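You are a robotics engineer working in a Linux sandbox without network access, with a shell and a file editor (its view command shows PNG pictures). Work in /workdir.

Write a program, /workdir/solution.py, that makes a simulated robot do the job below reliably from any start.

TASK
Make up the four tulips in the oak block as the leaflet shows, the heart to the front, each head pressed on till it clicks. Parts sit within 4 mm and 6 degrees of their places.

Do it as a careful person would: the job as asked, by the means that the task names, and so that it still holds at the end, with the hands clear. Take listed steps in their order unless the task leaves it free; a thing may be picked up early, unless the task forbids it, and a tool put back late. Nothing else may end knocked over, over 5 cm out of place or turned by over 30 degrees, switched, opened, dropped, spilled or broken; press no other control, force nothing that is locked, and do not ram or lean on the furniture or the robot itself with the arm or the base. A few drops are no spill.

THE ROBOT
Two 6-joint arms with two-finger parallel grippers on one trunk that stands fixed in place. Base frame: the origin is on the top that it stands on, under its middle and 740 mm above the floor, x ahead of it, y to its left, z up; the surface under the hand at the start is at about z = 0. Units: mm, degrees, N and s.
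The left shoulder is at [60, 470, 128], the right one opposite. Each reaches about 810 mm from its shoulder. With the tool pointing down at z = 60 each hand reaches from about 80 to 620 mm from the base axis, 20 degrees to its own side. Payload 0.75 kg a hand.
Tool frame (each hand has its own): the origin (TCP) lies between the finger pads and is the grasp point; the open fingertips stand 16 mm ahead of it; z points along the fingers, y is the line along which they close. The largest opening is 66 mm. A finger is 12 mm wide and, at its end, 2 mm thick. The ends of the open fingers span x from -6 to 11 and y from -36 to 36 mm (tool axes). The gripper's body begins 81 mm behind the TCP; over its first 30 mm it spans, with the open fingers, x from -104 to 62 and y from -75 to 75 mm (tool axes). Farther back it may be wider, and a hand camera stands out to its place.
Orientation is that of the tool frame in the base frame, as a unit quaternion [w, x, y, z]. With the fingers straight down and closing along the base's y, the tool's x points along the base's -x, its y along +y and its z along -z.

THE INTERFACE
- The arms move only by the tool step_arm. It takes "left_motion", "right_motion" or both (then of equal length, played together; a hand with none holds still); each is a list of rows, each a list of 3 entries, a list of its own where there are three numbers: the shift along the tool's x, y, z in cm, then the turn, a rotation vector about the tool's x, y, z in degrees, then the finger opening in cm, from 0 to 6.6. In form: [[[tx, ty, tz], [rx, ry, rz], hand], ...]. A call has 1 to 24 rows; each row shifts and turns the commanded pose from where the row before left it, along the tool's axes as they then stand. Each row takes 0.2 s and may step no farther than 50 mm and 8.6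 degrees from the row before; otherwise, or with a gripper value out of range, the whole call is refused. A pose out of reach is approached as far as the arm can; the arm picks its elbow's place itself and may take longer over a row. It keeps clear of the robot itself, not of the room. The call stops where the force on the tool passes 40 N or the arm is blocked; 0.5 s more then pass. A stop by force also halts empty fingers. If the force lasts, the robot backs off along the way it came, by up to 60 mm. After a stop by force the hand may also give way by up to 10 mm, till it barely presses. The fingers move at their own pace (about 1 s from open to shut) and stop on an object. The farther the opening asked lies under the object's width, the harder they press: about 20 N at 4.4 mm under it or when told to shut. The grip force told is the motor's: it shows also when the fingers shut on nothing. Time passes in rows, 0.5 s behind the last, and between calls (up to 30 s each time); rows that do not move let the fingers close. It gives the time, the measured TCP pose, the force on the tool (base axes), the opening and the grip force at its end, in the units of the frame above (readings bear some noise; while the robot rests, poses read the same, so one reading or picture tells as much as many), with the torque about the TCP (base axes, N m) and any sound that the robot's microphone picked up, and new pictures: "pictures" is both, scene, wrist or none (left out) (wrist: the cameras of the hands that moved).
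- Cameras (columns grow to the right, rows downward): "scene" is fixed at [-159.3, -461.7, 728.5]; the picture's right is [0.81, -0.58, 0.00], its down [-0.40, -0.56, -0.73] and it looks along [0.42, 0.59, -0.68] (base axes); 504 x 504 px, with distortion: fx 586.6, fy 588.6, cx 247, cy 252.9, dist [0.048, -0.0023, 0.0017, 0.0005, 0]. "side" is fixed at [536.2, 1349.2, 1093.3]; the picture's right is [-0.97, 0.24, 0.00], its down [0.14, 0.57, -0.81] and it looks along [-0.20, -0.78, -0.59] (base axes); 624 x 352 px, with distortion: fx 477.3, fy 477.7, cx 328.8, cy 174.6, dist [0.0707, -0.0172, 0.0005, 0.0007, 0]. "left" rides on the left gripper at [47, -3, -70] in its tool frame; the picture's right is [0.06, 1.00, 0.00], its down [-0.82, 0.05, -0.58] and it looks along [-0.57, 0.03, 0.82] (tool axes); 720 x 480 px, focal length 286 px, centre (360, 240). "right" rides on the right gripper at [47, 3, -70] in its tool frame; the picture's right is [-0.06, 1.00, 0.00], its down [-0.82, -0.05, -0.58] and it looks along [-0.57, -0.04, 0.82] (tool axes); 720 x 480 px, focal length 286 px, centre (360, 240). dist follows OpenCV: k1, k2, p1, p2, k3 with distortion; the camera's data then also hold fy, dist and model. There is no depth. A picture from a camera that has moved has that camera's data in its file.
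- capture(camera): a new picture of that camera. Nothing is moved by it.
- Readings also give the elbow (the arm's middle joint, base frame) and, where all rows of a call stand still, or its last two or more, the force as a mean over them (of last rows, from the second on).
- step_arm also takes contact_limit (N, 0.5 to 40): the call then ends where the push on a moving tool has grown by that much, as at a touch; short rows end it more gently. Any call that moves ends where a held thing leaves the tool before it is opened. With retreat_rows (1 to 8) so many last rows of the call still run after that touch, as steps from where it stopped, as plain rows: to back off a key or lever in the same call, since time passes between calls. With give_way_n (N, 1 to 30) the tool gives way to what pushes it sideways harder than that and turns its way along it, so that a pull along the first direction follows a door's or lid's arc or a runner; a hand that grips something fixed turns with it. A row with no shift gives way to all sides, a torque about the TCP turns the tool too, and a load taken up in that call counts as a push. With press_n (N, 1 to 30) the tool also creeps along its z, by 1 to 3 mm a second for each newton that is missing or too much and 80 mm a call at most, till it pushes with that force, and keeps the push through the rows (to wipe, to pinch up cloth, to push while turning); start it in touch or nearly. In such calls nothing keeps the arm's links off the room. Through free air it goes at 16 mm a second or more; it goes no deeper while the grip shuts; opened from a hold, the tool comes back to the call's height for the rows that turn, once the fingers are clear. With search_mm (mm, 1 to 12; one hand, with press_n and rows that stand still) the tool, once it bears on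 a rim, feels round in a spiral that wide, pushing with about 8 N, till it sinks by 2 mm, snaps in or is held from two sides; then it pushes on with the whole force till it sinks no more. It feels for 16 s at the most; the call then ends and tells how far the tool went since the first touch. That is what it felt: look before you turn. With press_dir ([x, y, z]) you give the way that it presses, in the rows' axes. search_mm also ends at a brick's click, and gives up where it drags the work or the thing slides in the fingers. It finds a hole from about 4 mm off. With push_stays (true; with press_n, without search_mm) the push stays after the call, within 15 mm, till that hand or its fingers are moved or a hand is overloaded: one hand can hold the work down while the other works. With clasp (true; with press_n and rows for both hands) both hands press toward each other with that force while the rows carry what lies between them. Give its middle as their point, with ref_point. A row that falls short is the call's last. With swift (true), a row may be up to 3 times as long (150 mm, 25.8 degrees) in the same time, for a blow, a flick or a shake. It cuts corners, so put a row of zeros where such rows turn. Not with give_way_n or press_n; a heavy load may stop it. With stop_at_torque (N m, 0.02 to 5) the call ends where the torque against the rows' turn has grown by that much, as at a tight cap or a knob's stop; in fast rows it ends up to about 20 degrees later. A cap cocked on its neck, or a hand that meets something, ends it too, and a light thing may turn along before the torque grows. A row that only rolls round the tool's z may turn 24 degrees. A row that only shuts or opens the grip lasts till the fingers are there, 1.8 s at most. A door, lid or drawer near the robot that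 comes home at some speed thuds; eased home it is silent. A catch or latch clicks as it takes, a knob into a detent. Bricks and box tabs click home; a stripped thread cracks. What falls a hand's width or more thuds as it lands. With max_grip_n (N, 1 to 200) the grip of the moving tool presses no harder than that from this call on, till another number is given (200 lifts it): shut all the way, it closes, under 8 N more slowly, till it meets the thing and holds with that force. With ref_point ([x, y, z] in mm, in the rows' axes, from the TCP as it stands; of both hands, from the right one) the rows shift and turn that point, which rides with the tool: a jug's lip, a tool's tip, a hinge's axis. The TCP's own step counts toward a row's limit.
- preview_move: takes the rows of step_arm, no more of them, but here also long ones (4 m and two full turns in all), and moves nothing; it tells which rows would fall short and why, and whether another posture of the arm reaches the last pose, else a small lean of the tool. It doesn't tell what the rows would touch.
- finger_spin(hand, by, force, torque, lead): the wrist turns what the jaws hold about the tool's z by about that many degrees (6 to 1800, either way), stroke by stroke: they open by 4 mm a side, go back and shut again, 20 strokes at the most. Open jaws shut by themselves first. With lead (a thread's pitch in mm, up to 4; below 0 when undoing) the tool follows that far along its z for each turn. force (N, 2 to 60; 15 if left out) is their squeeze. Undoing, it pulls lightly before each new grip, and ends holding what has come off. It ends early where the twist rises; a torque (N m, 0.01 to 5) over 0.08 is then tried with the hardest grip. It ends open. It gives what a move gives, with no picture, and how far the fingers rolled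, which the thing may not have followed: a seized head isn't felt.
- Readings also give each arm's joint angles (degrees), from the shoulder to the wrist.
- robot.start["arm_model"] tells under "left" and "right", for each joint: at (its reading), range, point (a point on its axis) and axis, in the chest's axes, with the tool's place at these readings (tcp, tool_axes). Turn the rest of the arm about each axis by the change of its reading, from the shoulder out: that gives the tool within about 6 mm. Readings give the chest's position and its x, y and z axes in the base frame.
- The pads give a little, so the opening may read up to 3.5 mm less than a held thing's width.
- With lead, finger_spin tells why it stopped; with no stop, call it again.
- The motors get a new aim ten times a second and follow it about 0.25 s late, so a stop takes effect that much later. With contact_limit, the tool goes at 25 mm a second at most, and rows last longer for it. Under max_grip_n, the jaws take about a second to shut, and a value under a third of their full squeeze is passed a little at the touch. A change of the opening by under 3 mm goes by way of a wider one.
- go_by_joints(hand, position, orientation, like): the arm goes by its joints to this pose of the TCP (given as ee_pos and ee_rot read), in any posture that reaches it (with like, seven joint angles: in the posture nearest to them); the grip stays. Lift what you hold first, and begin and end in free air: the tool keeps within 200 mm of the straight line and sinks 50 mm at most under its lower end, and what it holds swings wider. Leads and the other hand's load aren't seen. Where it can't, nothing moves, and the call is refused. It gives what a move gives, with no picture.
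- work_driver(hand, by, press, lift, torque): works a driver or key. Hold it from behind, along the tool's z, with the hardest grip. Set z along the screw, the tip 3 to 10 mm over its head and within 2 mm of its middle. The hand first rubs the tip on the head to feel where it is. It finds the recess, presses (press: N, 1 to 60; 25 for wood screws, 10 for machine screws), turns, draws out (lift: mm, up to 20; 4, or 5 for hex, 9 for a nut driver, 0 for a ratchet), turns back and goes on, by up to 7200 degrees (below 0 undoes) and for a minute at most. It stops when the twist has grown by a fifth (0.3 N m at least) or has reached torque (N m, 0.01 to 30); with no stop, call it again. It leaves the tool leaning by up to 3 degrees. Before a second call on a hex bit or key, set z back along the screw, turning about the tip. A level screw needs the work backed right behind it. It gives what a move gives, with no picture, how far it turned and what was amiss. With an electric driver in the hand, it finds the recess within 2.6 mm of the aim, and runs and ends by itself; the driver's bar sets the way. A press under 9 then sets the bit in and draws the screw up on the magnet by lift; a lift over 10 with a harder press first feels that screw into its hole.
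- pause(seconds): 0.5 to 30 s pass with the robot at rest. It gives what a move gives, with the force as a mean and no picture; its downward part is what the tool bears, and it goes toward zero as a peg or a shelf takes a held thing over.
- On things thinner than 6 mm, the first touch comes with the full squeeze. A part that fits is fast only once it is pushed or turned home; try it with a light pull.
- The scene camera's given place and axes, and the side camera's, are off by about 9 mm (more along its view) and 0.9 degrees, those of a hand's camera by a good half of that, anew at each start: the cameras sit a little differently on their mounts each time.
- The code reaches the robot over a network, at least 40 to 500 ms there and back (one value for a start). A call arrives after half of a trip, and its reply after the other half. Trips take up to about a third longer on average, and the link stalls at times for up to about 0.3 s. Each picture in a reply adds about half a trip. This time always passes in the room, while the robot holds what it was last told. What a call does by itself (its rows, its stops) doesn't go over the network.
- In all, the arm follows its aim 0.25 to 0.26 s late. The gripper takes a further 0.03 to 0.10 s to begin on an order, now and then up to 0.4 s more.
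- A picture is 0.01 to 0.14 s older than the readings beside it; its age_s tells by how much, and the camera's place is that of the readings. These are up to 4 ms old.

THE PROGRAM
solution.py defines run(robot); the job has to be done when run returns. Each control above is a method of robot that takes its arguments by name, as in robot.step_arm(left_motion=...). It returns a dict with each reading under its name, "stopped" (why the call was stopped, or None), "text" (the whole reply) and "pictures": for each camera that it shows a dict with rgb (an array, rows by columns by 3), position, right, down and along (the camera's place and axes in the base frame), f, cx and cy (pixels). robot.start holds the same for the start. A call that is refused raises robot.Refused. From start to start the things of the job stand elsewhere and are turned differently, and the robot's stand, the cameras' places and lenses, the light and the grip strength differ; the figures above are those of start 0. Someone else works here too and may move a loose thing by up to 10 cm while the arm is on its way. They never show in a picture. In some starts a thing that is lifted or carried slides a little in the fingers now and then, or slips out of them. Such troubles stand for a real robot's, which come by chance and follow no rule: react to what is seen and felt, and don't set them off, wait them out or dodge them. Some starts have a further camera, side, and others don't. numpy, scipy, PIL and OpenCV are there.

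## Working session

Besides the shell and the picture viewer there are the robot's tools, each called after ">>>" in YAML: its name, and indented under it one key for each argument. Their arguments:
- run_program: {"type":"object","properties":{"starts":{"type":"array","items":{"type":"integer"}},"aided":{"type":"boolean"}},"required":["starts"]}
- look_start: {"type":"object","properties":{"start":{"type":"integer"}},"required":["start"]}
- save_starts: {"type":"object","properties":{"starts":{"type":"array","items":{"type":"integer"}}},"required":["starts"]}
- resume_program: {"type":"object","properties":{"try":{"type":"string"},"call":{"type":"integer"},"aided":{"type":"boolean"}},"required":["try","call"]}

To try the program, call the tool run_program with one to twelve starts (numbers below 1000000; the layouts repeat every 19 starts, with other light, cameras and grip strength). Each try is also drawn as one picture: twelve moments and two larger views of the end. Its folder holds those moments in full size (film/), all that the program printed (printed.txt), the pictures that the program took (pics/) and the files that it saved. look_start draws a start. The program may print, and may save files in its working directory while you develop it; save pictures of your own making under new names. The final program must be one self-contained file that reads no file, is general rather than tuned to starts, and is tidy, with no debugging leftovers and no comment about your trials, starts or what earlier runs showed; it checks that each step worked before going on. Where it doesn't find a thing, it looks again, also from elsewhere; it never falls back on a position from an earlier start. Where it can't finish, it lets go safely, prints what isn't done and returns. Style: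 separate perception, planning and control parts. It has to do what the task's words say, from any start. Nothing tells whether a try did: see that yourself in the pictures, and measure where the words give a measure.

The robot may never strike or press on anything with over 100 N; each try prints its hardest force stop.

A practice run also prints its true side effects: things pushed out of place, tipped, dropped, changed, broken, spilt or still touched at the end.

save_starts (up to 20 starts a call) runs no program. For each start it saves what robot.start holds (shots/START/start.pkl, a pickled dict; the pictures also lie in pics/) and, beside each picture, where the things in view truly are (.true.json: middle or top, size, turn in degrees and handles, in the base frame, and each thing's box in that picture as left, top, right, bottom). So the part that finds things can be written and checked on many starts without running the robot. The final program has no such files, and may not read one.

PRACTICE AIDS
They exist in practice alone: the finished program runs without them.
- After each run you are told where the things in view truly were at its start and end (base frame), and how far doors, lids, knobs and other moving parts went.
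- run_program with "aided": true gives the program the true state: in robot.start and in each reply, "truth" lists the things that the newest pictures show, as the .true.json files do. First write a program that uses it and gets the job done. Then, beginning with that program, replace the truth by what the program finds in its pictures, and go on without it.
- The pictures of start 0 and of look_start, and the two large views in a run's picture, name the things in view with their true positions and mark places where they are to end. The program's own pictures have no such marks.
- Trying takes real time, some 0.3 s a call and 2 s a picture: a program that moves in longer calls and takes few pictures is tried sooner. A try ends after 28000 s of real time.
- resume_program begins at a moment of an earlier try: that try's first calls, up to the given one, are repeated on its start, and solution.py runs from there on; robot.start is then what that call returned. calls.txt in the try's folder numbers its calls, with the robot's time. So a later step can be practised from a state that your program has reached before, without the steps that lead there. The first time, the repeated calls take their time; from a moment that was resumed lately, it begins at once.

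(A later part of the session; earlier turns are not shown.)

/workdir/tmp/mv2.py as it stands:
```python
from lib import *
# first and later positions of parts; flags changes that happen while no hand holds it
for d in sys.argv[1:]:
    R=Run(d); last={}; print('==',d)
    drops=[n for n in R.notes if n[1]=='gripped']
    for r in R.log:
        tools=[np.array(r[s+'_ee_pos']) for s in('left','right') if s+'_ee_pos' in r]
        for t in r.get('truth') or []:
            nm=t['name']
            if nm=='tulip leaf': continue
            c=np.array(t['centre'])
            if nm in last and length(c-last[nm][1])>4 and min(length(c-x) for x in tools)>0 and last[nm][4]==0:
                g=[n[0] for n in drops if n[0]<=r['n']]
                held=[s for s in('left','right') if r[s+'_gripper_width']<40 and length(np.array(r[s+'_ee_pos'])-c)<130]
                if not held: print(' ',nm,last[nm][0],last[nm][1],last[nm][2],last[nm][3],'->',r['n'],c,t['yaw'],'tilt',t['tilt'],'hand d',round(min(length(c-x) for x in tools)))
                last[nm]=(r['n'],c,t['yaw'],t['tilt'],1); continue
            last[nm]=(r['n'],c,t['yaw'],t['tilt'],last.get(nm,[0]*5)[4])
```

```bash
cd /workdir; awk '$1>=225' runs/022_start10/notes.txt | grep -v settle | cut -c1-200 | head -32; ls runs/022_start10/*.pkl; echo; awk '$1>=560 && $1<=603' runs/022_start15/notes.txt | grep -v settle | cut -c1-160 | tail -14; cd tmp; python3 mv2.py 022_start8 022_start11 022_start15 022_start10 | cut -c1-200 | head -50
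```

```text
228 t705 again 0.99 0.65 T[264.8 297.3  20.3] z[ 1.    0.02 -0.  ] x[-0.   -0.02 -1.  ]
232 t713 gripped 5.00 [-0.55  0.02  0.11]
234 t718 way 2.21 24.00 28.00 [ 84.33  47.23  59.18 -52.22  95.29 113.87]
239 t745 watch 148.00 40.00 [  44.19   38.18   59.93   38.67   92.51 -105.78]
241 t748 held 0.81 [-0.58 -0.23 -1.45] [-0.54  0.1  -0.17]
241 t748 off [ 0.25 -0.25 16.01] 0.11 T[273.9  -4.7  44.1] z[0. 0. 1.] x[1. 0. 0.]
246 t758 held 0.82 [-0.02 -0.   -0.03] [-0.27  0.07 -0.16]
246 t758 off [ 0.15 -0.15  3.3 ] 0.16 T[273.9  -4.8  43.7] z[0. 0. 1.] x[1. 0. 0.]
247 t760 lower -1 [ 0.03 -0.43  1.95] [-1.5 14.9 -1.6]
248 t762 lower 2 [ 0.23 -0.83 -0.26] [-0.4  2.5 -0.4]
249 t764 lower 5 [ 0.18 -0.07 -4.77] [ 0.2  4.2 -1. ]
250 t766 lower 8 [ 0.11 -0.41 -6.15] [-2.  11.9  0.1]
251 t768 lower 11 [ -0.35   0.12 -10.65] [-0.9 12.8 -1.1]
254 t775 SETBACK insert_stem [3] the left arm has no free path
254 t775 SETBACK insert_stem [3] the left arm has no free path
254 t775 SETBACK insert_stem [3] the left arm has no free path
254 t775 SETBACK insert_stem [3] the left arm has no free path
254 t775 SETBACK insert_stem [3] the left arm has no free path
254 t775 SETBACK insert_stem [3] the left arm has no free path
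254 t775 SETBACK insert_stem [3] the left arm has no free path
254 t775 SETBACK insert_stem [3] the left arm has no free path
255 t810 end cpu 403.65 MB 234 wall 1333.61
runs/022_start10/ck_122.pkl
runs/022_start10/ck_154.pkl
runs/022_start10/ck_187.pkl
runs/022_start10/ck_223.pkl
runs/022_start10/ck_88.pkl
runs/022_start10/log.pkl

578 t1705 swing 5.88 right 48.00 [[119.50, 125.38]]
585 t1724 collar 13.30
586 t1726 swung [-0.39  0.38  1.66] -0.13 13.30 [ 0.9 -0.4  0.1]
598 t1759 leaf 3 1.45 0.86 -35.63 0.67 -89.18 T[367.1 -34.2  46.3] z[ 0.06 -0.07  1.  ] x[ 0.81 -0.58 -0.09]
598 t1759 truth leaf [386.00, -42.00, 84.00] dir -34.00 tilt 6
598 t1759 CHECKPOINT leaf 4
598 t1759 grasp [[-5.60, right, leaf 2, [11, 38, 172.50, 9, 2.72, 0.00]]]
599 t1767 SETBACK thread_leaf [2] the right arm has no free path
599 t1767 grasp [[-5.89, right, leaf 2, [11, 38, 172.50, 12, 3.55, 0.00]]]
599 t1767 SETBACK thread_leaf [2] the right arm has no free path
599 t1767 grasp [[-6.29, right, leaf 2, [11, 38, 172.50, 12, 3.95, 0.00]]]
599 t1767 SETBACK thread_leaf [2] the right arm has no free path
599 t1767 grasp [[-6.95, right, leaf 2, [9, 30, 172.50, 12, 4.21, 0.00]]]
603 t1812 again 0.90 0.38 T[ 233.9 -133.6   12.1] z[0.04 0.03 1.  ] x[ 0.95  0.3  -0.05]
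== 022_start8
  folded pink t-shirt 28 [ 315. -520.   30.] -89.0 0 -> 28 [ 323. -517.   10.] -91.0 tilt 0 hand d 305
  frosted drawer 68 [276. 665.  17.] -90.0 0 -> 69 [146. 665.  17.] -90.0 tilt 0 hand d 407
  longest stem 132 [265. 164.  21.] -102.0 90 -> 133 [264. 169.  21.] -99.0 tilt 90 hand d 140
  long stem 132 [273. 203.  21.] -102.0 90 -> 133 [270. 209.  21.] -99.0 tilt 90 hand d 162
  stem rest 132 [258. 146.  12.] -102.0 0 -> 133 [258. 151.  12.] -99.0 tilt 0 hand d 137
== 022_start11
  folded pink t-shirt 26 [ 315. -420.   30.] -89.0 0 -> 26 [ 323. -417.   10.] -91.0 tilt 0 hand d 287
== 022_start15
  folded pink t-shirt 24 [ 265. -470.   30.] -89.0 0 -> 24 [ 273. -467.   10.] -91.0 tilt 0 hand d 277
== 022_start10
  folded pink t-shirt 26 [ 265. -420.   30.] -89.0 0 -> 26 [ 273. -417.   10.] -91.0 tilt 0 hand d 264
```

```bash
cd /workdir; awk '$1>=86 && $1<=540' runs/022_start8/notes.txt | grep -v -E "settle|lower|held|off |rubbed|watch|truth" | cut -c1-190 | head -120
```

```text
86 t289 block T[268.  -43.6   0. ] z[0. 0. 1.] x[0.98 0.22 0.  ] 102.59
86 t289 grasp [[-6.42, left, 161 mm stem, [20, 61, -15.00, 13, 3.00, 0.00]]]
86 t289 grasp [[0.59, left, 211 mm stem, [34, 56, -15.00, 8, 0.00, 0.00]]]
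86 t289 grasp [[-0.69, left, 186 mm stem, [24, 56, -15.00, 8, 0.83, 0.00]]]
86 t289 grasp [[-3.55, left, 136 mm stem, [38, 61, -37.50, 13, 2.17, 0.00]]]
86 t289 grasp [[-1.70, right, leaf 1, [9, 58, -67.50, 12, 1.02, 0.00]]]
86 t289 grasp [[-3.68, right, leaf 2, [9, 51, -180.00, 12, 2.40, 0.00]]]
86 t289 grasp [[-5.44, right, leaf 3, [9, 80, -90.00, 12, 4.26, 0.00]]]
86 t289 grasp [[-6.26, right, leaf 4, [7, 73, -67.50, 12, 3.51, 0.00]]]
86 t289 grasp [[1.23, right, pink head, [29, 42, 15.00, 2, 0.00, 0.00]]]
86 t289 grasp [[1.43, right, white head, [29, 42, 157.50, 2, 0.00, 0.00]]]
86 t289 grasp [[1.86, right, red head, [29, 42, 172.50, 2, 0.00, 0.00]]]
86 t289 grasp [[1.65, right, yellow head, [29, 42, -7.50, 2, 0.00, 0.00]]]
86 t289 stroke 0 19 T[376.    4.4   0. ] z[0. 0. 1.] x[ 0. -1.  0.]
95 t352 holes [1.08 0.72 0.45 0.6 ]
104 t370 squeezed T[ 0.9 -1.9  0. ] z[0. 0. 1.] x[-1.   -0.01  0.  ] [-11.7   0.8   3.3] [16.8  7.4 -7.2] [153.18 -72.67  43.35] [385.45 -17.85  40.86]
105 t372 lag [ 7.54 -0.01 -0.27] [0. 0. 0.] [-14.4  -5.2   8. ] [10.4  5.9 -2. ]
106 t374 lag [ 3.99 -1.24 -0.92] [ 4.53 -0.01 -0.16] [-12.   -7.7   5.4] [ -8.  -13.9  -2.5]
107 t376 lag [ 2.62 -0.8  -2.95] [ 6.92 -0.75 -0.71] [-10.7 -19.4   1.2] [ 1.9 -2.2  5. ]
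108 t377 lag [ 2.49 -1.56 -2.41] [ 8.49 -1.23 -2.48] [ -9.9 -24.6   5.7] [5.7 6.2 1.6]
109 t379 lag [ 1.28 -2.63 -0.92] [ 9.99 -2.17 -3.93] [-15.5   1.6  -1.7] [14.6 15.6  5.3]
110 t381 lag [ 0.38  1.28 -0.08] [10.75 -3.75 -4.48] [-11.8 -20.6   4. ] [ -7.5 -12.    3. ]
111 t383 lag [-1.32  1.48 -0.  ] [10.98 -2.98 -4.53] [-12.4 -12.7   1.8] [10.6  5.4 11.4]
112 t384 lag [ 1.4  -0.97  0.48] [10.19 -2.09 -4.53] [-21.8  18.2   4.7] [ -8.  -14.2   1.5]
113 t386 lag [-0.94 -1.32 -0.64] [11.03 -2.67 -4.24] [-21.7  16.9   4.8] [21.6 14.7  3.6]
114 t388 lag [-2.12 -0.06 -0.37] [10.47 -3.47 -4.62] [-21.8  16.    4.6] [ -3.7 -10.1  -0.3]
115 t390 lag [-1.1  -0.38 -0.36] [ 9.2  -3.5  -4.84] [-24.6  22.5   4.3] [19.6 10.2  5. ]
116 t392 lag [-3.45  3.95 -1.  ] [ 8.54 -3.73 -5.06] [ -7.2 -13.8   3.6] [  0.7 -11.2   0.9]
117 t393 lag [-3.53  3.42 -0.64] [ 6.47 -1.36 -5.66] [-9.9 -5.3  6.7] [13.1 -1.8  0.2]
118 t395 lag [-4.9   1.43  0.83] [ 4.35  0.69 -6.04] [-5.2 -8.2  4.5] [19.7  2.   3.4]
119 t397 lag [-5.51  0.3   1.54] [ 1.41  1.55 -5.54] [ -1.2 -10.7   4.5] [22.1  3.4  5.2]
120 t398 lag [ 6.51 -3.58  0.  ] [-1.89  1.73 -4.62] [-22.5  24.2   4.7] [18.2  5.8  2.9]
121 t400 lag [ 4.67 -2.04  0.56] [ 2.02 -0.42 -4.62] [-22.   24.3   2.7] [ 4.7 -6.7  3.8]
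122 t402 lag [ 1.71 -0.71  0.77] [ 4.82 -1.64 -4.28] [-16.1  13.2   4.2] [ -6.6 -15.2   0.4]
123 t403 lag [-3.46  1.87 -1.37] [ 5.85 -2.07 -3.82] [-8.6  1.4  2.7] [21.3  3.   3.5]
124 t405 lag [-3.23  2.09 -1.03] [ 3.77 -0.94 -4.64] [-10.7   3.4   2.6] [13.2 -4.6  3.4]
125 t407 lag [-2.57  3.63  0.63] [ 1.84  0.31 -5.26] [-10.4   8.7   5.9] [20.6 -2.2  4.1]
126 t409 lag [-2.84  4.57 -0.26] [ 0.29  2.49 -4.88] [-1.3 -3.3 -1.6] [18.4 -4.9  7.2]
127 t410 lag [-3.53  2.26  1.09] [-1.41  5.23 -5.04] [ 2.1 -8.3  1.7] [  9.1 -11.8   4.1]
128 t412 lag [-2.44 -0.12  1.26] [-3.53  6.59 -4.39] [  5.1 -10.7   2.9] [  0.6 -18.1   1.3]
129 t414 lag [ 2.05 -2.24 -1.84] [-4.99  6.52 -3.63] [-16.2  21.2   3. ] [16.2 -6.5  3.1]
130 t415 lag [ 1.66 -2.03 -1.55] [-3.76  5.17 -4.74] [-16.8  21.1   1.6] [18.1 -4.   9.1]
131 t417 lag [ 0.13 -1.97 -0.53] [-2.77  3.96 -5.67] [-15.9  20.3   0.5] [18.9 -2.7  8.4]
132 t419 lag [-2.22  3.13 -0.13] [-2.69  2.78 -5.98] [-4.7  6.8  1.3] [18.  -6.8  6.7]
133 t420 lag [-2.74  5.14 -1.24] [-4.02  4.65 -6.06] [-12.1  16.2   4.2] [ 16.  -11.2   7.6]
134 t422 lag [-2.59  4.99 -1.05] [-5.67  7.74 -6.8 ] [1.3 0.5 7.9] [  8.8 -21.4   8.5]
135 t424 lag [-1.27  0.8   0.59] [-7.22 10.73 -7.  ] [ 6.9 -2.9  9.7] [ -0.7 -26.1   4.2]
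136 t426 lag [ 0.23 -0.73  1.72] [-7.99 11.21 -6.64] [10.  -6.7  5.1] [ -3.2 -30.4   9. ]
137 t427 lag [ 0.39 -1.48  1.52] [-7.85 10.77 -5.62] [1.8 5.1 2.4] [ -2.1 -22.5   4.8]
138 t429 lag [ 0.75 -1.    0.51] [-7.61  9.88 -4.7 ] [10.1 -6.2  3.5] [ -4.2 -27.5  12.3]
146 t452 block T[363.6   2.9   0. ] z[0. 0. 1.] x[ 0.08 -1.    0.  ] 4.32
146 t452 stroke 0 2 T[375.6   2.9   0. ] z[0. 0. 1.] x[ 0. -1.  0.]
151 t474 holes [1.02 0.89 0.4  0.4 ]
158 t489 squeezed T[0.4 0.6 0. ] z[0. 0. 1.] x[-1.  0.  0.] [ 1.5  8.9 13.6] [ -2.9 -16.2   2. ] [357.7  120.52  43.21] [ 376.17 -115.01   42.75]
159 t491 lag [ 2.29 -0.4  -0.81] [0. 0. 0.] [-14.7  25.2   4.4] [-12.1 -23.5   0.9]
160 t492 lag [ 1.1  -0.38 -0.28] [ 1.38 -0.24 -0.49] [-10.7  21.8  -2.4] [ -7.1 -20.4  -3. ]
168 t515 block T[374.8   3.4   0. ] z[0. 0. 1.] x[ 0.01 -1.    0.  ] 0.30
168 t515 CHECKPOINT turning the block
168 t515 grasp [[-6.42, left, 161 mm stem, [20, 61, -15.00, 13, 3.00, 0.00]]]
172 t531 again 0.04 10.87 T[169.  109.7  19.6] z[ 0.99 -0.13  0.  ] x[ 0.03  0.23 -0.97]
172 t531 SETBACK insert_stem [0] the 161 mm stem is no longer where it was
175 t542 block T[374.7   2.9   0. ] z[0. 0. 1.] x[ 0.01 -1.    0.  ] 0.31
192 t600 found 161 mm stem T[174.5 104.   20.7] z[1.   0.07 0.01] x[ 0.01 -0.08 -1.  ]
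192 t600 grasp [[-8.69, left, 161 mm stem, [38, 61, 30.00, 13, 2.87, 0.00]]]
195 t611 again 0.88 1.01 T[175.3 104.3  20.4] z[1.   0.07 0.  ] x[ 0.01 -0.08 -1.  ]
202 t630 gripped 8.20 [-0.9   0.17  3.03]
204 t635 way 0.00 -108.00 28.00 [  29.56   26.7   100.53   71.91   64.35 -120.09]
229 t719 stem excess None
229 t719 SETBACK insert_stem [0] the 161 mm stem is not in its place
233 t732 block T[374.1   3.    0. ] z[0. 0. 1.] x[ 0.01 -1.    0.  ] 0.31
249 t784 found 161 mm stem T[168.3 110.6  21.2] z[1. 0. 0.] x[ 0. -0. -1.]
249 t784 grasp [[-6.97, left, 161 mm stem, [20, 56, -7.50, 13, 3.07, 0.00]]]
252 t796 again 0.76 1.05 T[169.2 110.9  20.8] z[ 1. -0. -0.] x[-0.   -0.01 -1.  ]
256 t805 gripped 4.70 [0.25 0.23 0.15]
258 t810 way 5.20 -109.50 11.00 [  30.76   27.87   99.     66.69   62.29 -117.59]
285 t881 stem excess -0.88
285 t881 CHECKPOINT stem 1
285 t881 grasp [[0.76, left, 211 mm stem, [32, 56, 0.00, 8, 0.17, 0.00]]]
290 t896 again 0.86 1.48 T[144.6 191.   21.2] z[1. 0. 0.] x[ 0. -0. -1.]
293 t903 gripped 4.70 [0.52 0.49 0.29]
295 t908 way 1.06 -12.00 19.50 [ 69.95  26.52  99.21 -74.34  46.87 109.48]
332 t1000 stem excess 0.14
332 t1000 CHECKPOINT stem 2
332 t1000 grasp [[-0.69, left, 186 mm stem, [24, 56, -15.00, 8, 0.83, 0.00]]]
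336 t1015 again 0.00 17.86 T[176.5 204.   19.8] z[ 0.97 -0.24 -0.  ] x[ 0.04  0.19 -0.98]
336 t1015 SETBACK insert_stem [2] the 186 mm stem is no longer where it was
352 t1063 found 186 mm stem T[156.  230.9  20.1] z[1.   0.   0.01] x[ 0.01 -0.   -1.  ]
352 t1063 grasp [[0.78, left, 186 mm stem, [38, 56, 0.00, 11, 1.07, 0.00]]]
355 t1072 again 0.90 0.37 T[156.3 231.2  19.9] z[1.   0.   0.01] x[ 0.01 -0.   -1.  ]
359 t1080 gripped 15.20 [-0.03  0.42 -0.21]
361 t1085 SETBACK insert_stem [2] the fingers missed the 186 mm stem
377 t1132 found 186 mm stem T[146.1 232.5  20.7] z[ 1.   -0.01  0.  ] x[ 0.    0.01 -1.  ]
377 t1132 grasp [[0.69, left, 186 mm stem, [36, 56, 0.00, 8, 0.48, 0.00]]]
380 t1142 again 0.82 0.80 T[146.8 232.9  20.4] z[ 1.   -0.01  0.01] x[ 0.01  0.01 -1.  ]
384 t1151 gripped 4.90 [ 0.3  -0.39  0.16]
386 t1156 way 1.06 -12.00 19.50 [ 72.14  34.38  84.16 -67.76  50.97 101.25]
408 t1217 stem excess 3.72
408 t1217 grasp [[0.30, right, 186 mm stem, [74.28, 56, 112.50, 8, 0.06, 0.00]]]
411 t1224 again 0.82 8.40 T[372.9 -19.2  22.5] z[-0. -0.  1.] x[ 1. -0.  0.]
415 t1233 gripped 4.70 [ 0.29 -0.63 -0.17]
417 t1237 press 2.50 [-0.05  0.13 -0.11] [0.1 0.8 4.3] 0
420 t1243 SETBACK insert_stem [2] the 186 mm stem stood too high
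423 t1249 stem excess -0.00
423 t1249 CHECKPOINT stem 3
423 t1249 grasp [[-2.58, left, 136 mm stem, [22, 56, -7.50, 13, 2.00, 0.00]]]
427 t1264 again 0.87 0.20 T[170.9 152.   20.8] z[1. 0. 0.] x[ 0.   -0.02 -1.  ]
430 t1271 gripped 14.00 [-0.17  0.74  0.18]
432 t1276 SETBACK insert_stem [3] the fingers missed the 136 mm stem
448 t1324 found 136 mm stem T[170.1 152.5  21.7] z[ 1.   -0.01 -0.01] x[-0.01  0.02 -1.  ]
448 t1324 grasp [[-2.02, left, 136 mm stem, [22, 56, -7.50, 13, 2.08, 0.00]]]
451 t1334 again 0.88 1.31 T[171.2 152.6  21.2] z[ 1.   -0.01 -0.01] x[-0.01  0.02 -1.  ]
454 t1340 gripped 14.80 [ 0.86 -0.25  0.4 ]
456 t1346 SETBACK insert_stem [3] the fingers missed the 136 mm stem
473 t1396 found 136 mm stem T[170.4 151.   20.7] z[1. 0. 0.] x[ 0.  0. -1.]
473 t1396 grasp [[-3.02, left, 136 mm stem, [20, 56, -7.50, 11, 1.93, 0.00]]]
476 t1407 again 0.86 0.60 T[170.9 151.1  20.5] z[ 1.  0. -0.] x[-0.  0. -1.]
479 t1413 gripped 13.80 [ 0.45 -0.16  0.01]
481 t1418 SETBACK insert_stem [3] the fingers missed the 136 mm stem
497 t1467 found 136 mm stem T[169.9 150.6  21.2] z[ 1.  0. -0.] x[-0. -0. -1.]
497 t1467 grasp [[-3.85, left, 136 mm stem, [22, 56, -7.50, 13, 3.68, 0.00]]]
```

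```bash
cd /workdir; wc -l w/*.py; cat w/s6_job.py
```

```text
    72 w/dev.py
   366 w/s0_geometry.py
   316 w/s1_camera.py
   620 w/s2_parts.py
   645 w/s3_planning.py
   265 w/s4_control.py
   183 w/s5_job.py
   606 w/s6_job.py
    31 w/x_collect.py
    56 w/x_data.py
    16 w/x_hyst.py
    12 w/x_leaf.py
    12 w/x_stem.py
  3200 total


# =============================================================================================
# The job: handling
# =============================================================================================

class Hands:
    """Picks parts up and puts them on their seats. One hand works while the other's camera watches."""

    def __init__(self, rig, table):
        self.rig, self.table = rig, table
        self.random = np.random.default_rng(0)
        # After setbacks, chance has a say in the choice of grasps and ways, so that others get tried.
        self.setbacks = 0

    @property
    def planner(self):
        return Planner(self.rig.models, self.rig.scene, self.table.block, lambda: self.random.uniform(0.0, 1.5 * self.setbacks))

    def grasp(self, arm, part, grasp):
        rig = self.rig
        rig.prepare(arm, part.width + 14.0)
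        rig.travel(arm, backed(part.pose @ hand_on(grasp), APPROACH))
        fit = find_again(rig.look(arm), part)
        moved = length(place(fit.pose, Z * grasp.height) - place(part.pose, Z * grasp.height))
        note("again", fit.support, moved, fit.pose)
        if fit.support > 0.4 and moved < 6:
            self.table.put(part, fit.pose)
        elif not part.fitted:
            self.table.put(part, None)
            raise Trouble(f"the {part.name} is no longer where it was")
        tool = part.pose @ hand_on(grasp)
        rig.slide(arm, backed(tool, 30), backed(tool, 8))
        rig.settle(arm, tool, 1.0, weights=(1.0, 1.0, 1.0))
        if grasp.depth == FINGER_TIPS:
            # The fingers go on until their tips touch what the part lies on.
            rig.slide(arm, backed(tool, -4.0), pace=2.0, learn=0.0)
        arm.part, arm.held, arm.source = part, inverse(hand_on(grasp._replace(aside=0.0))), None
        width = rig.grip(arm, 0.0, 20.0)
        note("gripped", width, arm.tool[:3, 3] - tool[:3, 3])
        if not 0.6 * part.width < width < part.width + 4:
            self.let_go(arm)
            self.table.put(part, part.pose if part.fitted else None)
            raise Trouble(f"the fingers missed the {part.name}")
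        self.table.put(part, None)

    def lift(self, model, part, grasp):
        arm = self.rig.arm_of(model)
        self.grasp(arm, part, grasp)
        start, axis = arm.tool, (arm.tool @ arm.held)[:3, 2]
        self.rig.slide(arm, shifted(start, 22 * (axis if axis[2] > 0.9 else Z)), pace=4.0, learn=0.3)
        self.rig.slide(arm, shifted(arm.tool, Z * 23))
        return arm, start

    def take(self, parts, seat):
        """Sees to it that a hand holds one of these parts; returns that arm."""
        for arm in self.rig.arms:
            if arm.part in parts:
                return arm
        for part in parts:
            if part.pose is None:
                self.table.search(part)
        try:
            plan = self.planner.pick(parts, seat)
        except NoRoom:
            self.shift_one(parts)
            raise
        arm, start = self.lift(*plan)
        arm.source = start if isinstance(arm.part, Stem) else None
        return arm

    def shift_one(self, parts):
        """Moves one of these parts to a clear place; if none can be grasped at all, they are to be looked at anew."""
        try:
            plan = self.planner.pick(parts, grasps=loose_grasps_for(parts[0]))
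        except NoRoom:
            for part in parts:
                self.table.put(part, None)
            raise
        self.put_down(self.lift(*plan)[0])

    def let_go(self, arm, pose=None):
        """Opens the fingers and draws the hand back; the part is then at this pose, or where the hand had it."""
        part, pose = arm.part, arm.tool @ arm.held if pose is None else pose
        self.rig.grip(arm, part.width + 10.0)
        arm.part = None
        self.table.put(part, pose)
        self.rig.draw_back(arm, part)

    def put_down(self, arm):
        """Returns the held part to its source, or lays it on the table if it has none."""
        part = arm.part
        tool = self.planner.laying(arm.model, part, arm.held) if arm.source is None else shifted(arm.source, Z * 2)
        note("put down", part.name, tool @ arm.held)
        self.rig.park(self.rig.other(arm))
        self.rig.travel(arm, shifted(tool, Z * 45))
        self.rig.slide(arm, tool, pace=4.0, learn=0.0)
        self.let_go(arm)
        self.table.put(part, None)

    def bring(self, arm, seat):
        """Takes the held part over a seat; returns the way, and the poses from which the other hand can watch."""
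        rig = self.rig
        try:
            way, watches = self.planner.fitting(arm.model, arm.part, arm.held, seat)
        except NoRoom:
            self.put_down(arm)
            raise
        note("way", way.cost, bearing(way.tool[:3, 2]), way.depth, arm.model.reach(way.tool))
        rig.park(rig.other(arm))
        rig.grip(rig.other(arm), WIDE_OPEN)
        rig.travel(arm, shifted(way.tool, Z * 2 * HOVER))
        return way, watches

    def see_held(self, arm, views, play):
        """Measures anew how the part sits in the hand; returns whether it was seen."""
        pads = arm.tool @ frame(origin=(PAD_MIDDLE, 0.0, 7.0))
        fit = find_held(views, arm.part, arm.tool @ arm.held, pads, play)
        change = inverse(pads) @ fit.pose @ inverse(arm.tool @ arm.held) @ pads
        note("held", fit.support, change[:3, 3], turn_vector(change))
        # It takes a plain sight to believe that the part has jumped since it was seen a moment ago.
        seen = fit.support > (0.65 if play < 1 and length(fit.pose[:3, 3] - place(arm.tool, arm.foot)) > 3 else 0.35)
        if seen:
            arm.held = inverse(arm.tool) @ fit.pose
            if abs(turn_vector(change)[1]) > 9:
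                arm.source = None
                raise Trouble(f"the {arm.part.name} has turned in the fingers")
        return seen

    def over(self, arm, seat, gap):
        """The tool pose that has the held part in line with a seat, its foot so far above it."""
        part = arm.tool @ arm.held
        return frame(turn_onto(part[:3, 2], seat[:3, 2]) @ part[:3, :3], place(seat, Z * gap)) @ inverse(arm.held)

    def line_up(self, arm, find_seat, gaps):
        """Corrects the hand by both cameras until the part is right over its seat; returns the seat or None."""
        rig, unseen = self.rig, 0
        for attempt in range(9):
            views = rig.look(arm, rig.other(arm))
            if not arm.holds:
                raise Trouble(f"the {arm.part.name} has slipped")
            seat = find_seat(views)
            if seat is None or not self.see_held(arm, views, 1.0 if attempt == unseen else 0.4):
                note("unseen", seat)
                unseen += 1
                if unseen > 1 + attempt // 3:
                    break
                continue
            off = inverse(seat) @ arm.tool @ arm.held
            aside, lean = length(off[:2, 3]), angle_between(off[:3, 2], Z)
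            note("off", off[:3, 3], lean, seat)
            if aside < 0.5 + 0.07 * attempt and lean < 2.5 + 0.2 * attempt and off[2, 3] < gaps[1] + 2:
                return seat
            rough = aside > 2.5 or lean > 5
            rig.settle(arm, self.over(arm, seat, gaps[0 if rough else 1]), 0.8 if rough else 0.45, arm.foot, tries=4)
        return None

    def depth(self, arm, seat):
        return -place(inverse(seat) @ arm.tool, arm.foot)[2]

    def lower(self, arm, seat, depths, rubbing=True):
        """Lowers the held part in small steps and rubs it in where it lags; returns how deep it has got."""
        start = self.over(arm, seat, 0.0)
        for depth in depths:
            self.rig.nudge(arm, shifted(start, -seat[:3, 2] * depth), arm.foot, (1.0, 1.0, 0.7), 0.0)
            note("lower", depth, place(inverse(seat) @ arm.tool, arm.foot), arm.force)
            if rubbing and self.depth(arm, seat) < depth - 2.5:
                self.rig.rub(arm, arm.foot, 1.5)
                note("rubbed", depth, place(inverse(seat) @ arm.tool, arm.foot), arm.force)
            if self.depth(arm, seat) < depth - 4.5:
                break
        return self.depth(arm, seat)

    def hover(self, arm, seat):
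        """Raises the held part off its seat."""
        raised = self.over(arm, seat, 10.0)
        self.rig.slide(arm, raised, pace=4.0, learn=0.0)
        self.rig.settle(arm, raised, 2.0, arm.foot, (1.0, 1.0, 1.0), tries=3)

    def click_on(self, arm, top, find_top):
        """Sets the held head on a stem's pin and presses it home; returns whether it is on the pin."""
        rig, head, snaps = self.rig, arm.part, self.rig.snaps
        self.lower(arm, top, (0.0, 1.5, 3.0), rubbing=False)
        if rig.snaps == snaps:
            views = rig.look(arm, rig.other(arm))
            seen = find_top(views)
            note("in touch", seen is not None and (inverse(seen) @ arm.tool @ arm.held)[:3, 3])
            if seen is None or not self.see_held(arm, views, 0.4) or length(place(inverse(seen) @ arm.tool, arm.foot)[:2]) < 1.2:
                rig.press(arm, 20.0, 11.0 - self.depth(arm, top))
        if rig.snaps == snaps:
            # A head that has caught on the pin takes the stem up with it.
            self.hover(arm, top)
            if find_top(rig.look(arm, rig.other(arm))) is not None:
                return False
            note("caught")
            self.lower(arm, top, (-4.0, 0.0, 3.0), rubbing=False)
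            rig.press(arm, 25.0, 11.0 - self.depth(arm, top))
        note("seated", self.depth(arm, top), rig.snaps - snaps)
        rig.relax(arm)
        head.secured = rig.snaps > snaps
        return True

    def mate(self, arm, seat, find_seat, enter):
        """Gets the held part started on its seat by enter(measured seat); returns that frame and the way."""
        rig = self.rig
        way, watches = self.bring(arm, seat)
        try:
            for watch in rig.visit(rig.other(arm), watches):
                note("watch", bearing(watch[:3, 2]), angle_between(watch[:3, 2], -Z), rig.other(arm).model.reach(watch))
                rig.slide(arm, shifted(way.tool, Z * HOVER), pace=5.0)
                for _ in range(3):
                    found = self.line_up(arm, find_seat, (10.0, 3.5))
                    if found is None:
                        break
                    if enter(found):
                        return found, way
                    self.hover(arm, found)
            raise Trouble(f"the {arm.part.name} would not go on")
        except Trouble:
            if not arm.holds:
                # A part that slips over its seat may well have fallen onto it.
                return seat.pose, None
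            rig.slide(arm, shifted(arm.tool, Z * (2 * HOVER + self.depth(arm, seat.pose))), pace=5.0, learn=0.0)
            raise

    def regrasp(self, part, lift=0.0):
        """Takes hold of a fitted part, so much higher up than usual; returns the arm."""
        grasps = [grasp._replace(height=grasp.height + lift) for grasp in grasps_for(part) if grasp.depth < FINGER_TIPS]
        model, _, grasp = self.planner.pick([part], grasps=grasps)
        self.grasp(self.rig.arm_of(model), part, grasp)
        return self.rig.arm_of(model)

    def push_home(self, part, excess):
        """Takes hold of a stem or a leaf that sits too high, and pushes it down."""
        home = shifted(part.pose, -Z * excess)
        arm = self.regrasp(part, BLOCK_TOP + 12 - part.pose[2, 3] if isinstance(part, Stem) else 0.0)
        try:
            self.rig.slide(arm, shifted(arm.tool, -Z * min(excess, 20.0)), pace=4.0, learn=0.0)
            self.rig.press(arm, 2.5, 8.0)
            self.rig.relax(arm)
        finally:
            self.let_go(arm, home)

    def pull_out(self, stem):
        """Takes a stem out of its hole and lays it down."""
        arm = self.regrasp(stem, HOLE_DEPTH + 12.0)
        stem.fitted = stem.secured = False
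        self.rig.slide(arm, shifted(arm.tool, Z * (HOLE_DEPTH + 15.0)), pace=4.0, learn=0.0)
        self.put_down(arm)

    def leave_upright(self, arm, stem, leaf, foot):
        """Tilts the stem by its held head until that is over the stem's foot, and lets go."""
        try:
            if arm.holds:
                # The leaf's weight tends to tip the stem its way.
                bias = -heading(leaf_direction(leaf.pose))
                lean, about = place(arm.tool, arm.foot) - foot, frame(origin=foot)
                note("upright", lean)
                self.rig.settle(arm, about @ frame(turn_onto(lean, Z * lean[2] + bias)) @ inverse(about) @ arm.tool, 0.7, arm.foot)
        finally:
            self.let_go(arm, shifted(stem.pose, Z * stem.shoulder))

    def swing(self, leaf, angle):
        """Turns a leaf on its stem by swinging the hand that holds its collar; returns whether the last grip squared it."""
        rig, foot, direction = self.rig, leaf.pose[:3, 3] * (1, 1, 0) + Z * BLOCK_TOP, leaf_direction(leaf.pose)
        _, model, pitch, strokes = min(self.planner.swings(leaf, foot, direction, angle),
                                       key=lambda swing: swing[0] + length(rig.arm_of(swing[1]).tool[:3, 3] - foot) / 1500)
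        arm, at = rig.arm_of(model), strokes[0][0]
        note("swing", angle, arm.side, pitch, strokes)

        def arc(first, last):
            return [collar_hand(foot, azimuth, pitch) for azimuth in np.linspace(first, last, int(abs(last - first) / 4) + 2)[1:]]

        start = collar_hand(foot, at, pitch)
        rig.prepare(arm, leaf.width + 11.0)
        rig.travel(arm, backed(start, rig.space(arm, ignore=[leaf.name]).retreat(start)))
        rig.slide(arm, backed(start, 20), backed(start, 8))
        try:
            for first, last in strokes:
                if first != at:
                    rig.slide(arm, *arc(at, first), learn=0.3)
                rig.settle(arm, collar_hand(foot, first, pitch), 1.0, weights=(1.0, 1.0, 1.0))
                width = rig.grip(arm, 0.0, 10.0)
                note("collar", width)
                rig.slide(arm, *arc(first, last), learn=0.0)
                note("swung", arm.tool[:3, 3] - collar_hand(foot, last, pitch)[:3, 3], bearing(arm.tool[:3, 2]) - last, arm.width, arm.force)
                rig.grip(arm, leaf.width + 11.0)
                at = last
        finally:
            rig.grip(arm, leaf.width + 11.0)
            rig.draw_back(arm, leaf)
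        self.table.put(leaf, flat_frame(*foot[:2], direction + angle, BLOCK_TOP))
        return width > 0.6 * leaf.width and off_flats(at - direction - angle) < 1.0

    def move_block(self, hold, steps):
        """Squeezes the block between both hands and takes it through these poses, with these pitches of the hands."""
        rig, block = self.rig, self.table.block
< truncated lines 313-341 >
...block lags behind the hands' commands, so these lead it.
                for _ in range(4):
                    carry([(shifted(between(start, goal, share), lead * (1, 1, 0)) @ flat_frame(0, 0, lead[2]),
                            np.add(before, np.subtract(pitches, before) * share)) for share in shares], squeeze)
                    reached, shares = span() @ grip, (1.0, 1.0)
                    lag = np.r_[goal[:2, 3] - reached[:2, 3], bearing((inverse(reached) @ goal)[:3, 0])]
                    note("lag", lag, lead, rig.left.force, rig.right.force)
                    lead = np.clip(lead + 0.6 * lag, (-14.0, -14.0, -7.0), (14.0, 14.0, 7.0))
                    if length(lag * (0.3, 0.3, 1.0)) < within:
                        break
            self.table.put_block(span() @ grip)
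            carry([(self.table.block, pitches)] * 2, 0.0, 6.0)
        finally:
            for arm in rig.arms:
                rig.slide(arm, backed(arm.tool, 32), pace=9.0, learn=0.3)


# =============================================================================================
# The job: the leaflet's steps
# =============================================================================================

class Job:
    def __init__(self, robot):
        self.rig = Rig(robot, Scene())
        self.table = Table(self.rig)
        self.hands = Hands(self.rig, self.table)
        self.leaves = [None] * len(HOLES)
        # Rehearsals' verdicts on places for the block, the best that was to be had, and the place settled for.
        self.verdicts, self.bearable, self.site = [], 0, None

    def persist(self, step, *arguments):
        """Tries a step until it has worked."""
        for setbacks in range(8):
            self.hands.setbacks = setbacks
            try:
                if setbacks:
                    self.regroup(setbacks % 3 == 0)
                return step(*arguments)
            except (Trouble, ValueError, IndexError) as trouble:
                # The last two come from fits for which the pictures show too little.
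                reason = str(trouble)
                note("SETBACK", step.__name__, arguments, reason if isinstance(trouble, Trouble) else "BUG " + traceback.format_exc())
        raise Trouble(reason)

    def regroup(self, afresh):
        """After a setback: forgets a part that has slipped, and puts one that is held back if asked to start afresh."""
        for arm in self.rig.arms:
            if arm.holds and afresh:
                self.hands.put_down(arm)
            elif arm.part is not None and not arm.holds:
                arm.part.last_seen = place(arm.tool @ arm.held, arm.part.probes[:, :3].mean(0))
                arm.part = None

    def unfit(self, part):
        part.fitted = part.secured = False
        self.table.put(part, None)
        raise Trouble(f"the {part.name} is not in its place")

    def amiss_at(self, block, within):
        """How much a rehearsal finds amiss with the block at this pose; near places share a verdict."""
        table = self.table
        if all(length(spot - block[:2, 3]) > within for spot, _ in self.verdicts):
            self.verdicts.append((block[:2, 3], rehearse(self.rig.models, table.scene, block, table.stems, table.leaves, table.heads)))
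        return min(self.verdicts, key=lambda verdict: length(verdict[0] - block[:2, 3]))[1]

    def turn_block(self):
        """Brings the block, heart to the front, to a place where all the parts can be fitted."""
        rig, table = self.rig, self.table
        for stroke in range(8):
            rig.prepare(rig.right)
            table.seek_block(rig.right)
            askew = abs(wrap(bearing(table.block[:3, 0]) - HEART_TO_FRONT))
            note("block", table.block, askew)
            tell("oak block")
            if self.site is not None and askew < 3.5 and length(table.block[:2, 3] - self.site) < 8.0:
                return
            if askew < 2.0 + 0.2 * stroke and (stroke > 5 or self.amiss_at(table.block, 2.0) <= self.bearable + stroke // 3):
                self.site = table.block[:2, 3]
                return
            spaces = [rig.space(arm, 0.0, ignore=["block"], other=NO_BALLS) for arm in rig.arms]
            planner, ways = BlockPlanner(spaces, rig.scene.obstacles(["block", "table"]), table.block), []
            while len(ways) < 6 and all(amiss > self.bearable + len(ways) // 3 for amiss, _ in ways):
                planner.shunned = [spot for spot, amiss in self.verdicts if amiss > self.bearable]
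                way = planner.search()
                ways.append((self.amiss_at(planner.pose(way[-1][0]), 8.0), way))
            self.bearable, way = min(ways, key=lambda pair: pair[0])
            note("stroke", self.bearable, len(way), planner.pose(way[-1][0]))
            self.hands.move_block(*planner.first_stroke(way))
        raise Trouble("the block could not be turned")

    def insert_stem(self, number):
        hands, table = self.hands, self.table
        stem = table.stems[number]
        if hands.setbacks and not any(other.fitted for other in table.stems) and not any(arm.holds for arm in self.rig.arms):
            # The block may have been moved since it was turned.
            self.turn_block()
        seat = seat_for(stem, table.block, number)
        if not stem.fitted:
            arm = hands.take([stem], seat)
            hole, way = hands.mate(arm, seat, lambda views: find_hole(views, seat.pose),
                                   lambda hole: hands.lower(arm, hole, (-1, 2, 5, 8, 11)) > 7)
            if way:
                self.rig.slide(arm, hands.over(arm, hole, -way.depth), pace=3.0, learn=0.0)
            table.put_block(shifted(table.block, hole[:3, 3] - seat.pose[:3, 3]))
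            stem.fitted = True
            hands.let_go(arm, final_pose(stem, seat_for(stem, table.block, number)))
        self.check_stem(stem)

    def check_stem(self, stem):
        top = place(stem.pose, Z * stem.shoulder)
        excesses = (stem_excess(view, stem) for view in self.table.close_looks(top, (55, 65), 2, [stem]))
        excess = next((excess for excess in excesses if excess is not None), None)
        note("stem excess", excess)
        if excess is None:
            self.unfit(stem)
        if excess < -15.0 or excess > 4.5 and stem.secured:
            # It is another stem than it was taken for, or it is upside down.
            self.hands.pull_out(stem)
            self.unfit(stem)
        if excess > 3.5 and not stem.secured:
            self.table.put(stem, shifted(stem.pose, Z * excess))
            self.hands.push_home(stem, excess)
            stem.secured = True
            raise Trouble(f"the {stem.name} stood too high")

    def top_of(self, number):
        stem = self.table.stems[number]
        return stem.pose @ frame(origin=Z * stem.size)

    def thread_leaf(self, number):
        hands, table, stem = self.hands, self.table, self.table.stems[number]
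        seat = seat_for(table.leaves[0], table.block, number)._replace(pose=self.top_of(number))
        if self.leaves[number] is None:
            arm = hands.take([leaf for leaf in table.leaves if not leaf.fitted], seat)
            leaf = arm.part
            top, way = hands.mate(arm, seat, lambda views: find_stem_top(views, stem),
                                  lambda top: hands.lower(arm, top, (0, 3, 6, 9, 13)) > 8)
            foot = shifted(stem.pose, Z * HOLE_DEPTH)
            self.leaves[number], leaf.fitted = leaf, True
            try:
                if way:
                    line = frame(turn_onto(Z, top[:3, 3] - foot[:3, 3]), top[:3, 3])
                    self.rig.slide(arm, hands.over(arm, line, -way.depth), pace=6.0, learn=0.0)
                    note("down", place(inverse(line) @ arm.tool, arm.foot), arm.force)
            finally:
                hands.let_go(arm, foot @ flat_frame(0, 0, bearing((arm.tool @ arm.held)[:3, 0])))
        self.point_leaf(number)

    def see_tulip(self, number):
        """Measures a threaded leaf, and the lean of the head if that is on; returns by how much the leaf has yet to be turned."""
        table, leaf, stem, head = self.table, self.leaves[number], self.table.stems[number], self.table.heads[number]
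        views = []
        for view in table.close_looks(place(table.block, HOLES[number] + Z * 42), (25, 40, 55, 65), 3, [leaf, stem]):
            views.append(view)
            if len(views) >= 3:
                block = refit_block(views, table.block)
                table.put_block(block.pose if block.support > 0.15 else table.block)
                leaning = find_lean(views, stem) if head.fitted else stem.pose
                fit = None if leaning is None else find_threaded_leaf(views, shifted(stem.pose, Z * HOLE_DEPTH), stem.size - HOLE_DEPTH)
                if fit:
                    table.put(leaf, fit.pose)
                    if head.fitted:
                        table.put(head, leaning @ frame(origin=Z * stem.shoulder))
                        note("lean", leaning[:2, 2] * (stem.shoulder + HEAD_MIDDLE))
                        tell(head.colour + " tulip head", "oak block")
                    error = wrap(bearing(table.block[:3, 0]) + LEAF_DIRECTIONS[number] - leaf_direction(fit.pose))
                    note("leaf", number, error, fit.support, leaf_direction(fit.pose), block.support, bearing(block.pose[:3, 0]), fit.pose)
                    tell_leaf(stem.pose)
                    return error
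        if leaf.secured or head.fitted:
            raise Trouble(f"tulip {number + 1} is not to be seen")
        self.leaves[number] = None
        self.unfit(leaf)

    def point_leaf(self, number):
        leaf, trim, squared = self.leaves[number], 0.0, False
        for attempt in range(8):
            error = self.see_tulip(number)
            if leaf.pose[2, 3] > BLOCK_TOP + 3.5:
                self.hands.push_home(leaf, leaf.pose[2, 3] - BLOCK_TOP)
            elif abs(error) < 3.0 + 0.25 * attempt and (leaf.secured or attempt > 1):
                leaf.secured = True
                return
            else:
                # Where the pictures and the fingers' squaring disagree a little, the leaf is set between the two.
                trim = trim + error / 2 if squared and abs(error) < 6.0 else 0.0
                leaf.secured = squared = self.hands.swing(leaf, error + trim)
        raise Trouble(f"leaf {number + 1} could not be pointed the right way")

    def press_head(self, number):
        hands, stem, head = self.hands, self.table.stems[number], self.table.heads[number]
        seat = seat_for(head, self.table.block, number)._replace(pose=self.top_of(number))

        def find_top(views):
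            top = find_stem_top(views, stem)
            return None if top is None else shifted(top, -Z * max(0.0, top[2, 3] - seat.pose[2, 3] - 2.0))

        if not head.fitted:
            arm = hands.take([head], seat)
            hands.mate(arm, seat, find_top, lambda top: hands.click_on(arm, top, find_top))
            head.fitted = True
            hands.leave_upright(arm, stem, self.leaves[number], stem.pose[:3, 3])
        if not head.secured:
            self.see_head(number)
            self.reset_head(number)
        if not head.secured and self.see_head(number) > 2.0:
            raise Trouble(f"the {head.name} has not clicked")
        head.secured = True

    def see_head(self, number):
        """Measures a head on its stem; returns how much too high it sits."""
        table, head, stem, views = self.table, self.table.heads[number], self.table.stems[number], []
        for view in table.close_looks(self.top_of(number)[:3, 3], (60, 70), 2, [head, stem]):
            views.append(view)
            shoulder = find_shoulder(views, stem) if len(views) >= 2 else None
            fit = None if shoulder is None else fit_part(views, head, shoulder, [1, 1, 0.01, 1.5, 1.5, 3], (9, 5, 3, 2))
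            if fit and fit.support > 0.35:
                table.put(head, fit.pose)
                note("head", number, fit.support, fit.pose[2, 3] - shoulder[2, 3])
                return fit.pose[2, 3] - shoulder[2, 3]
        self.unfit(head)

    def reset_head(self, number):
        """Takes hold of a head on its stem, presses it if it has not clicked, and stands the tulip upright."""
        rig, stem, head = self.rig, self.table.stems[number], self.table.heads[number]
        lean = head.pose[:3, 3] - stem.pose[:3, 3]
        arm, snaps = self.hands.regrasp(head), rig.snaps
        foot = place(arm.tool, arm.foot) - lean
        try:
            if not head.secured:
                rig.press(arm, 25.0, 10.0)
                rig.relax(arm)
                head.secured = rig.snaps > snaps
        finally:
            self.hands.leave_upright(arm, stem, self.leaves[number], foot)

    def check_tulip(self, number):
        """Looks at a finished tulip, and sets its leaf and its lean right."""
        stem, head = self.table.stems[number], self.table.heads[number]
        for attempt in range(4):
            self.point_leaf(number)
            if length((place(head.pose, Z * HEAD_MIDDLE) - stem.pose[:3, 3])[:2]) < 2.8 + 0.6 * attempt:
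                return
            self.reset_head(number)

    def steps(self):
        """The leaflet's steps in their order."""
        return ([("looking over the table", self.table.survey), ("turning the block", self.turn_block)]
                + [(f"stem {number + 1}", self.insert_stem, number) for number in STEM_ORDER]
                + [(f"leaf {number + 1}", self.thread_leaf, number) for number in LEAF_ORDER]
                + [(f"the {HEAD_COLOURS[number]} head", self.press_head, number) for number in HEAD_ORDER])

    def checks(self):
        """A last look at what the later steps may have upset."""
        return [(f"the last check of tulip {number + 1}", self.check_tulip, number) for number in range(len(HOLES))]

    def work_through(self, steps):
        """Does these steps in turn until one fails; returns the names of those that are not done."""
        for k, (name, step, *arguments) in enumerate(steps):
            try:
                self.persist(step, *arguments)
                checkpoint(self, name)
            except Trouble as trouble:
                print(f"Gave up on {name}, because {trouble}.")
                return [name for name, *_ in steps[k:]]
        return []

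    def clear_hands(self):
        for arm in self.rig.arms:
            for move in [self.hands.put_down] * arm.holds + [self.rig.park]:
                try:
                    move(arm)
                except Trouble as trouble:
                    print(f"The {arm.side} hand could not be cleared: {trouble}")


def run(robot):
    job = Job(robot)
    undone = job.work_through(job.steps()) or [name for check in job.checks() for name in job.work_through([check])]
    job.clear_hands()
    print(f"Not done: {', '.join(undone)}." if undone else "The four tulips are made up.")
```

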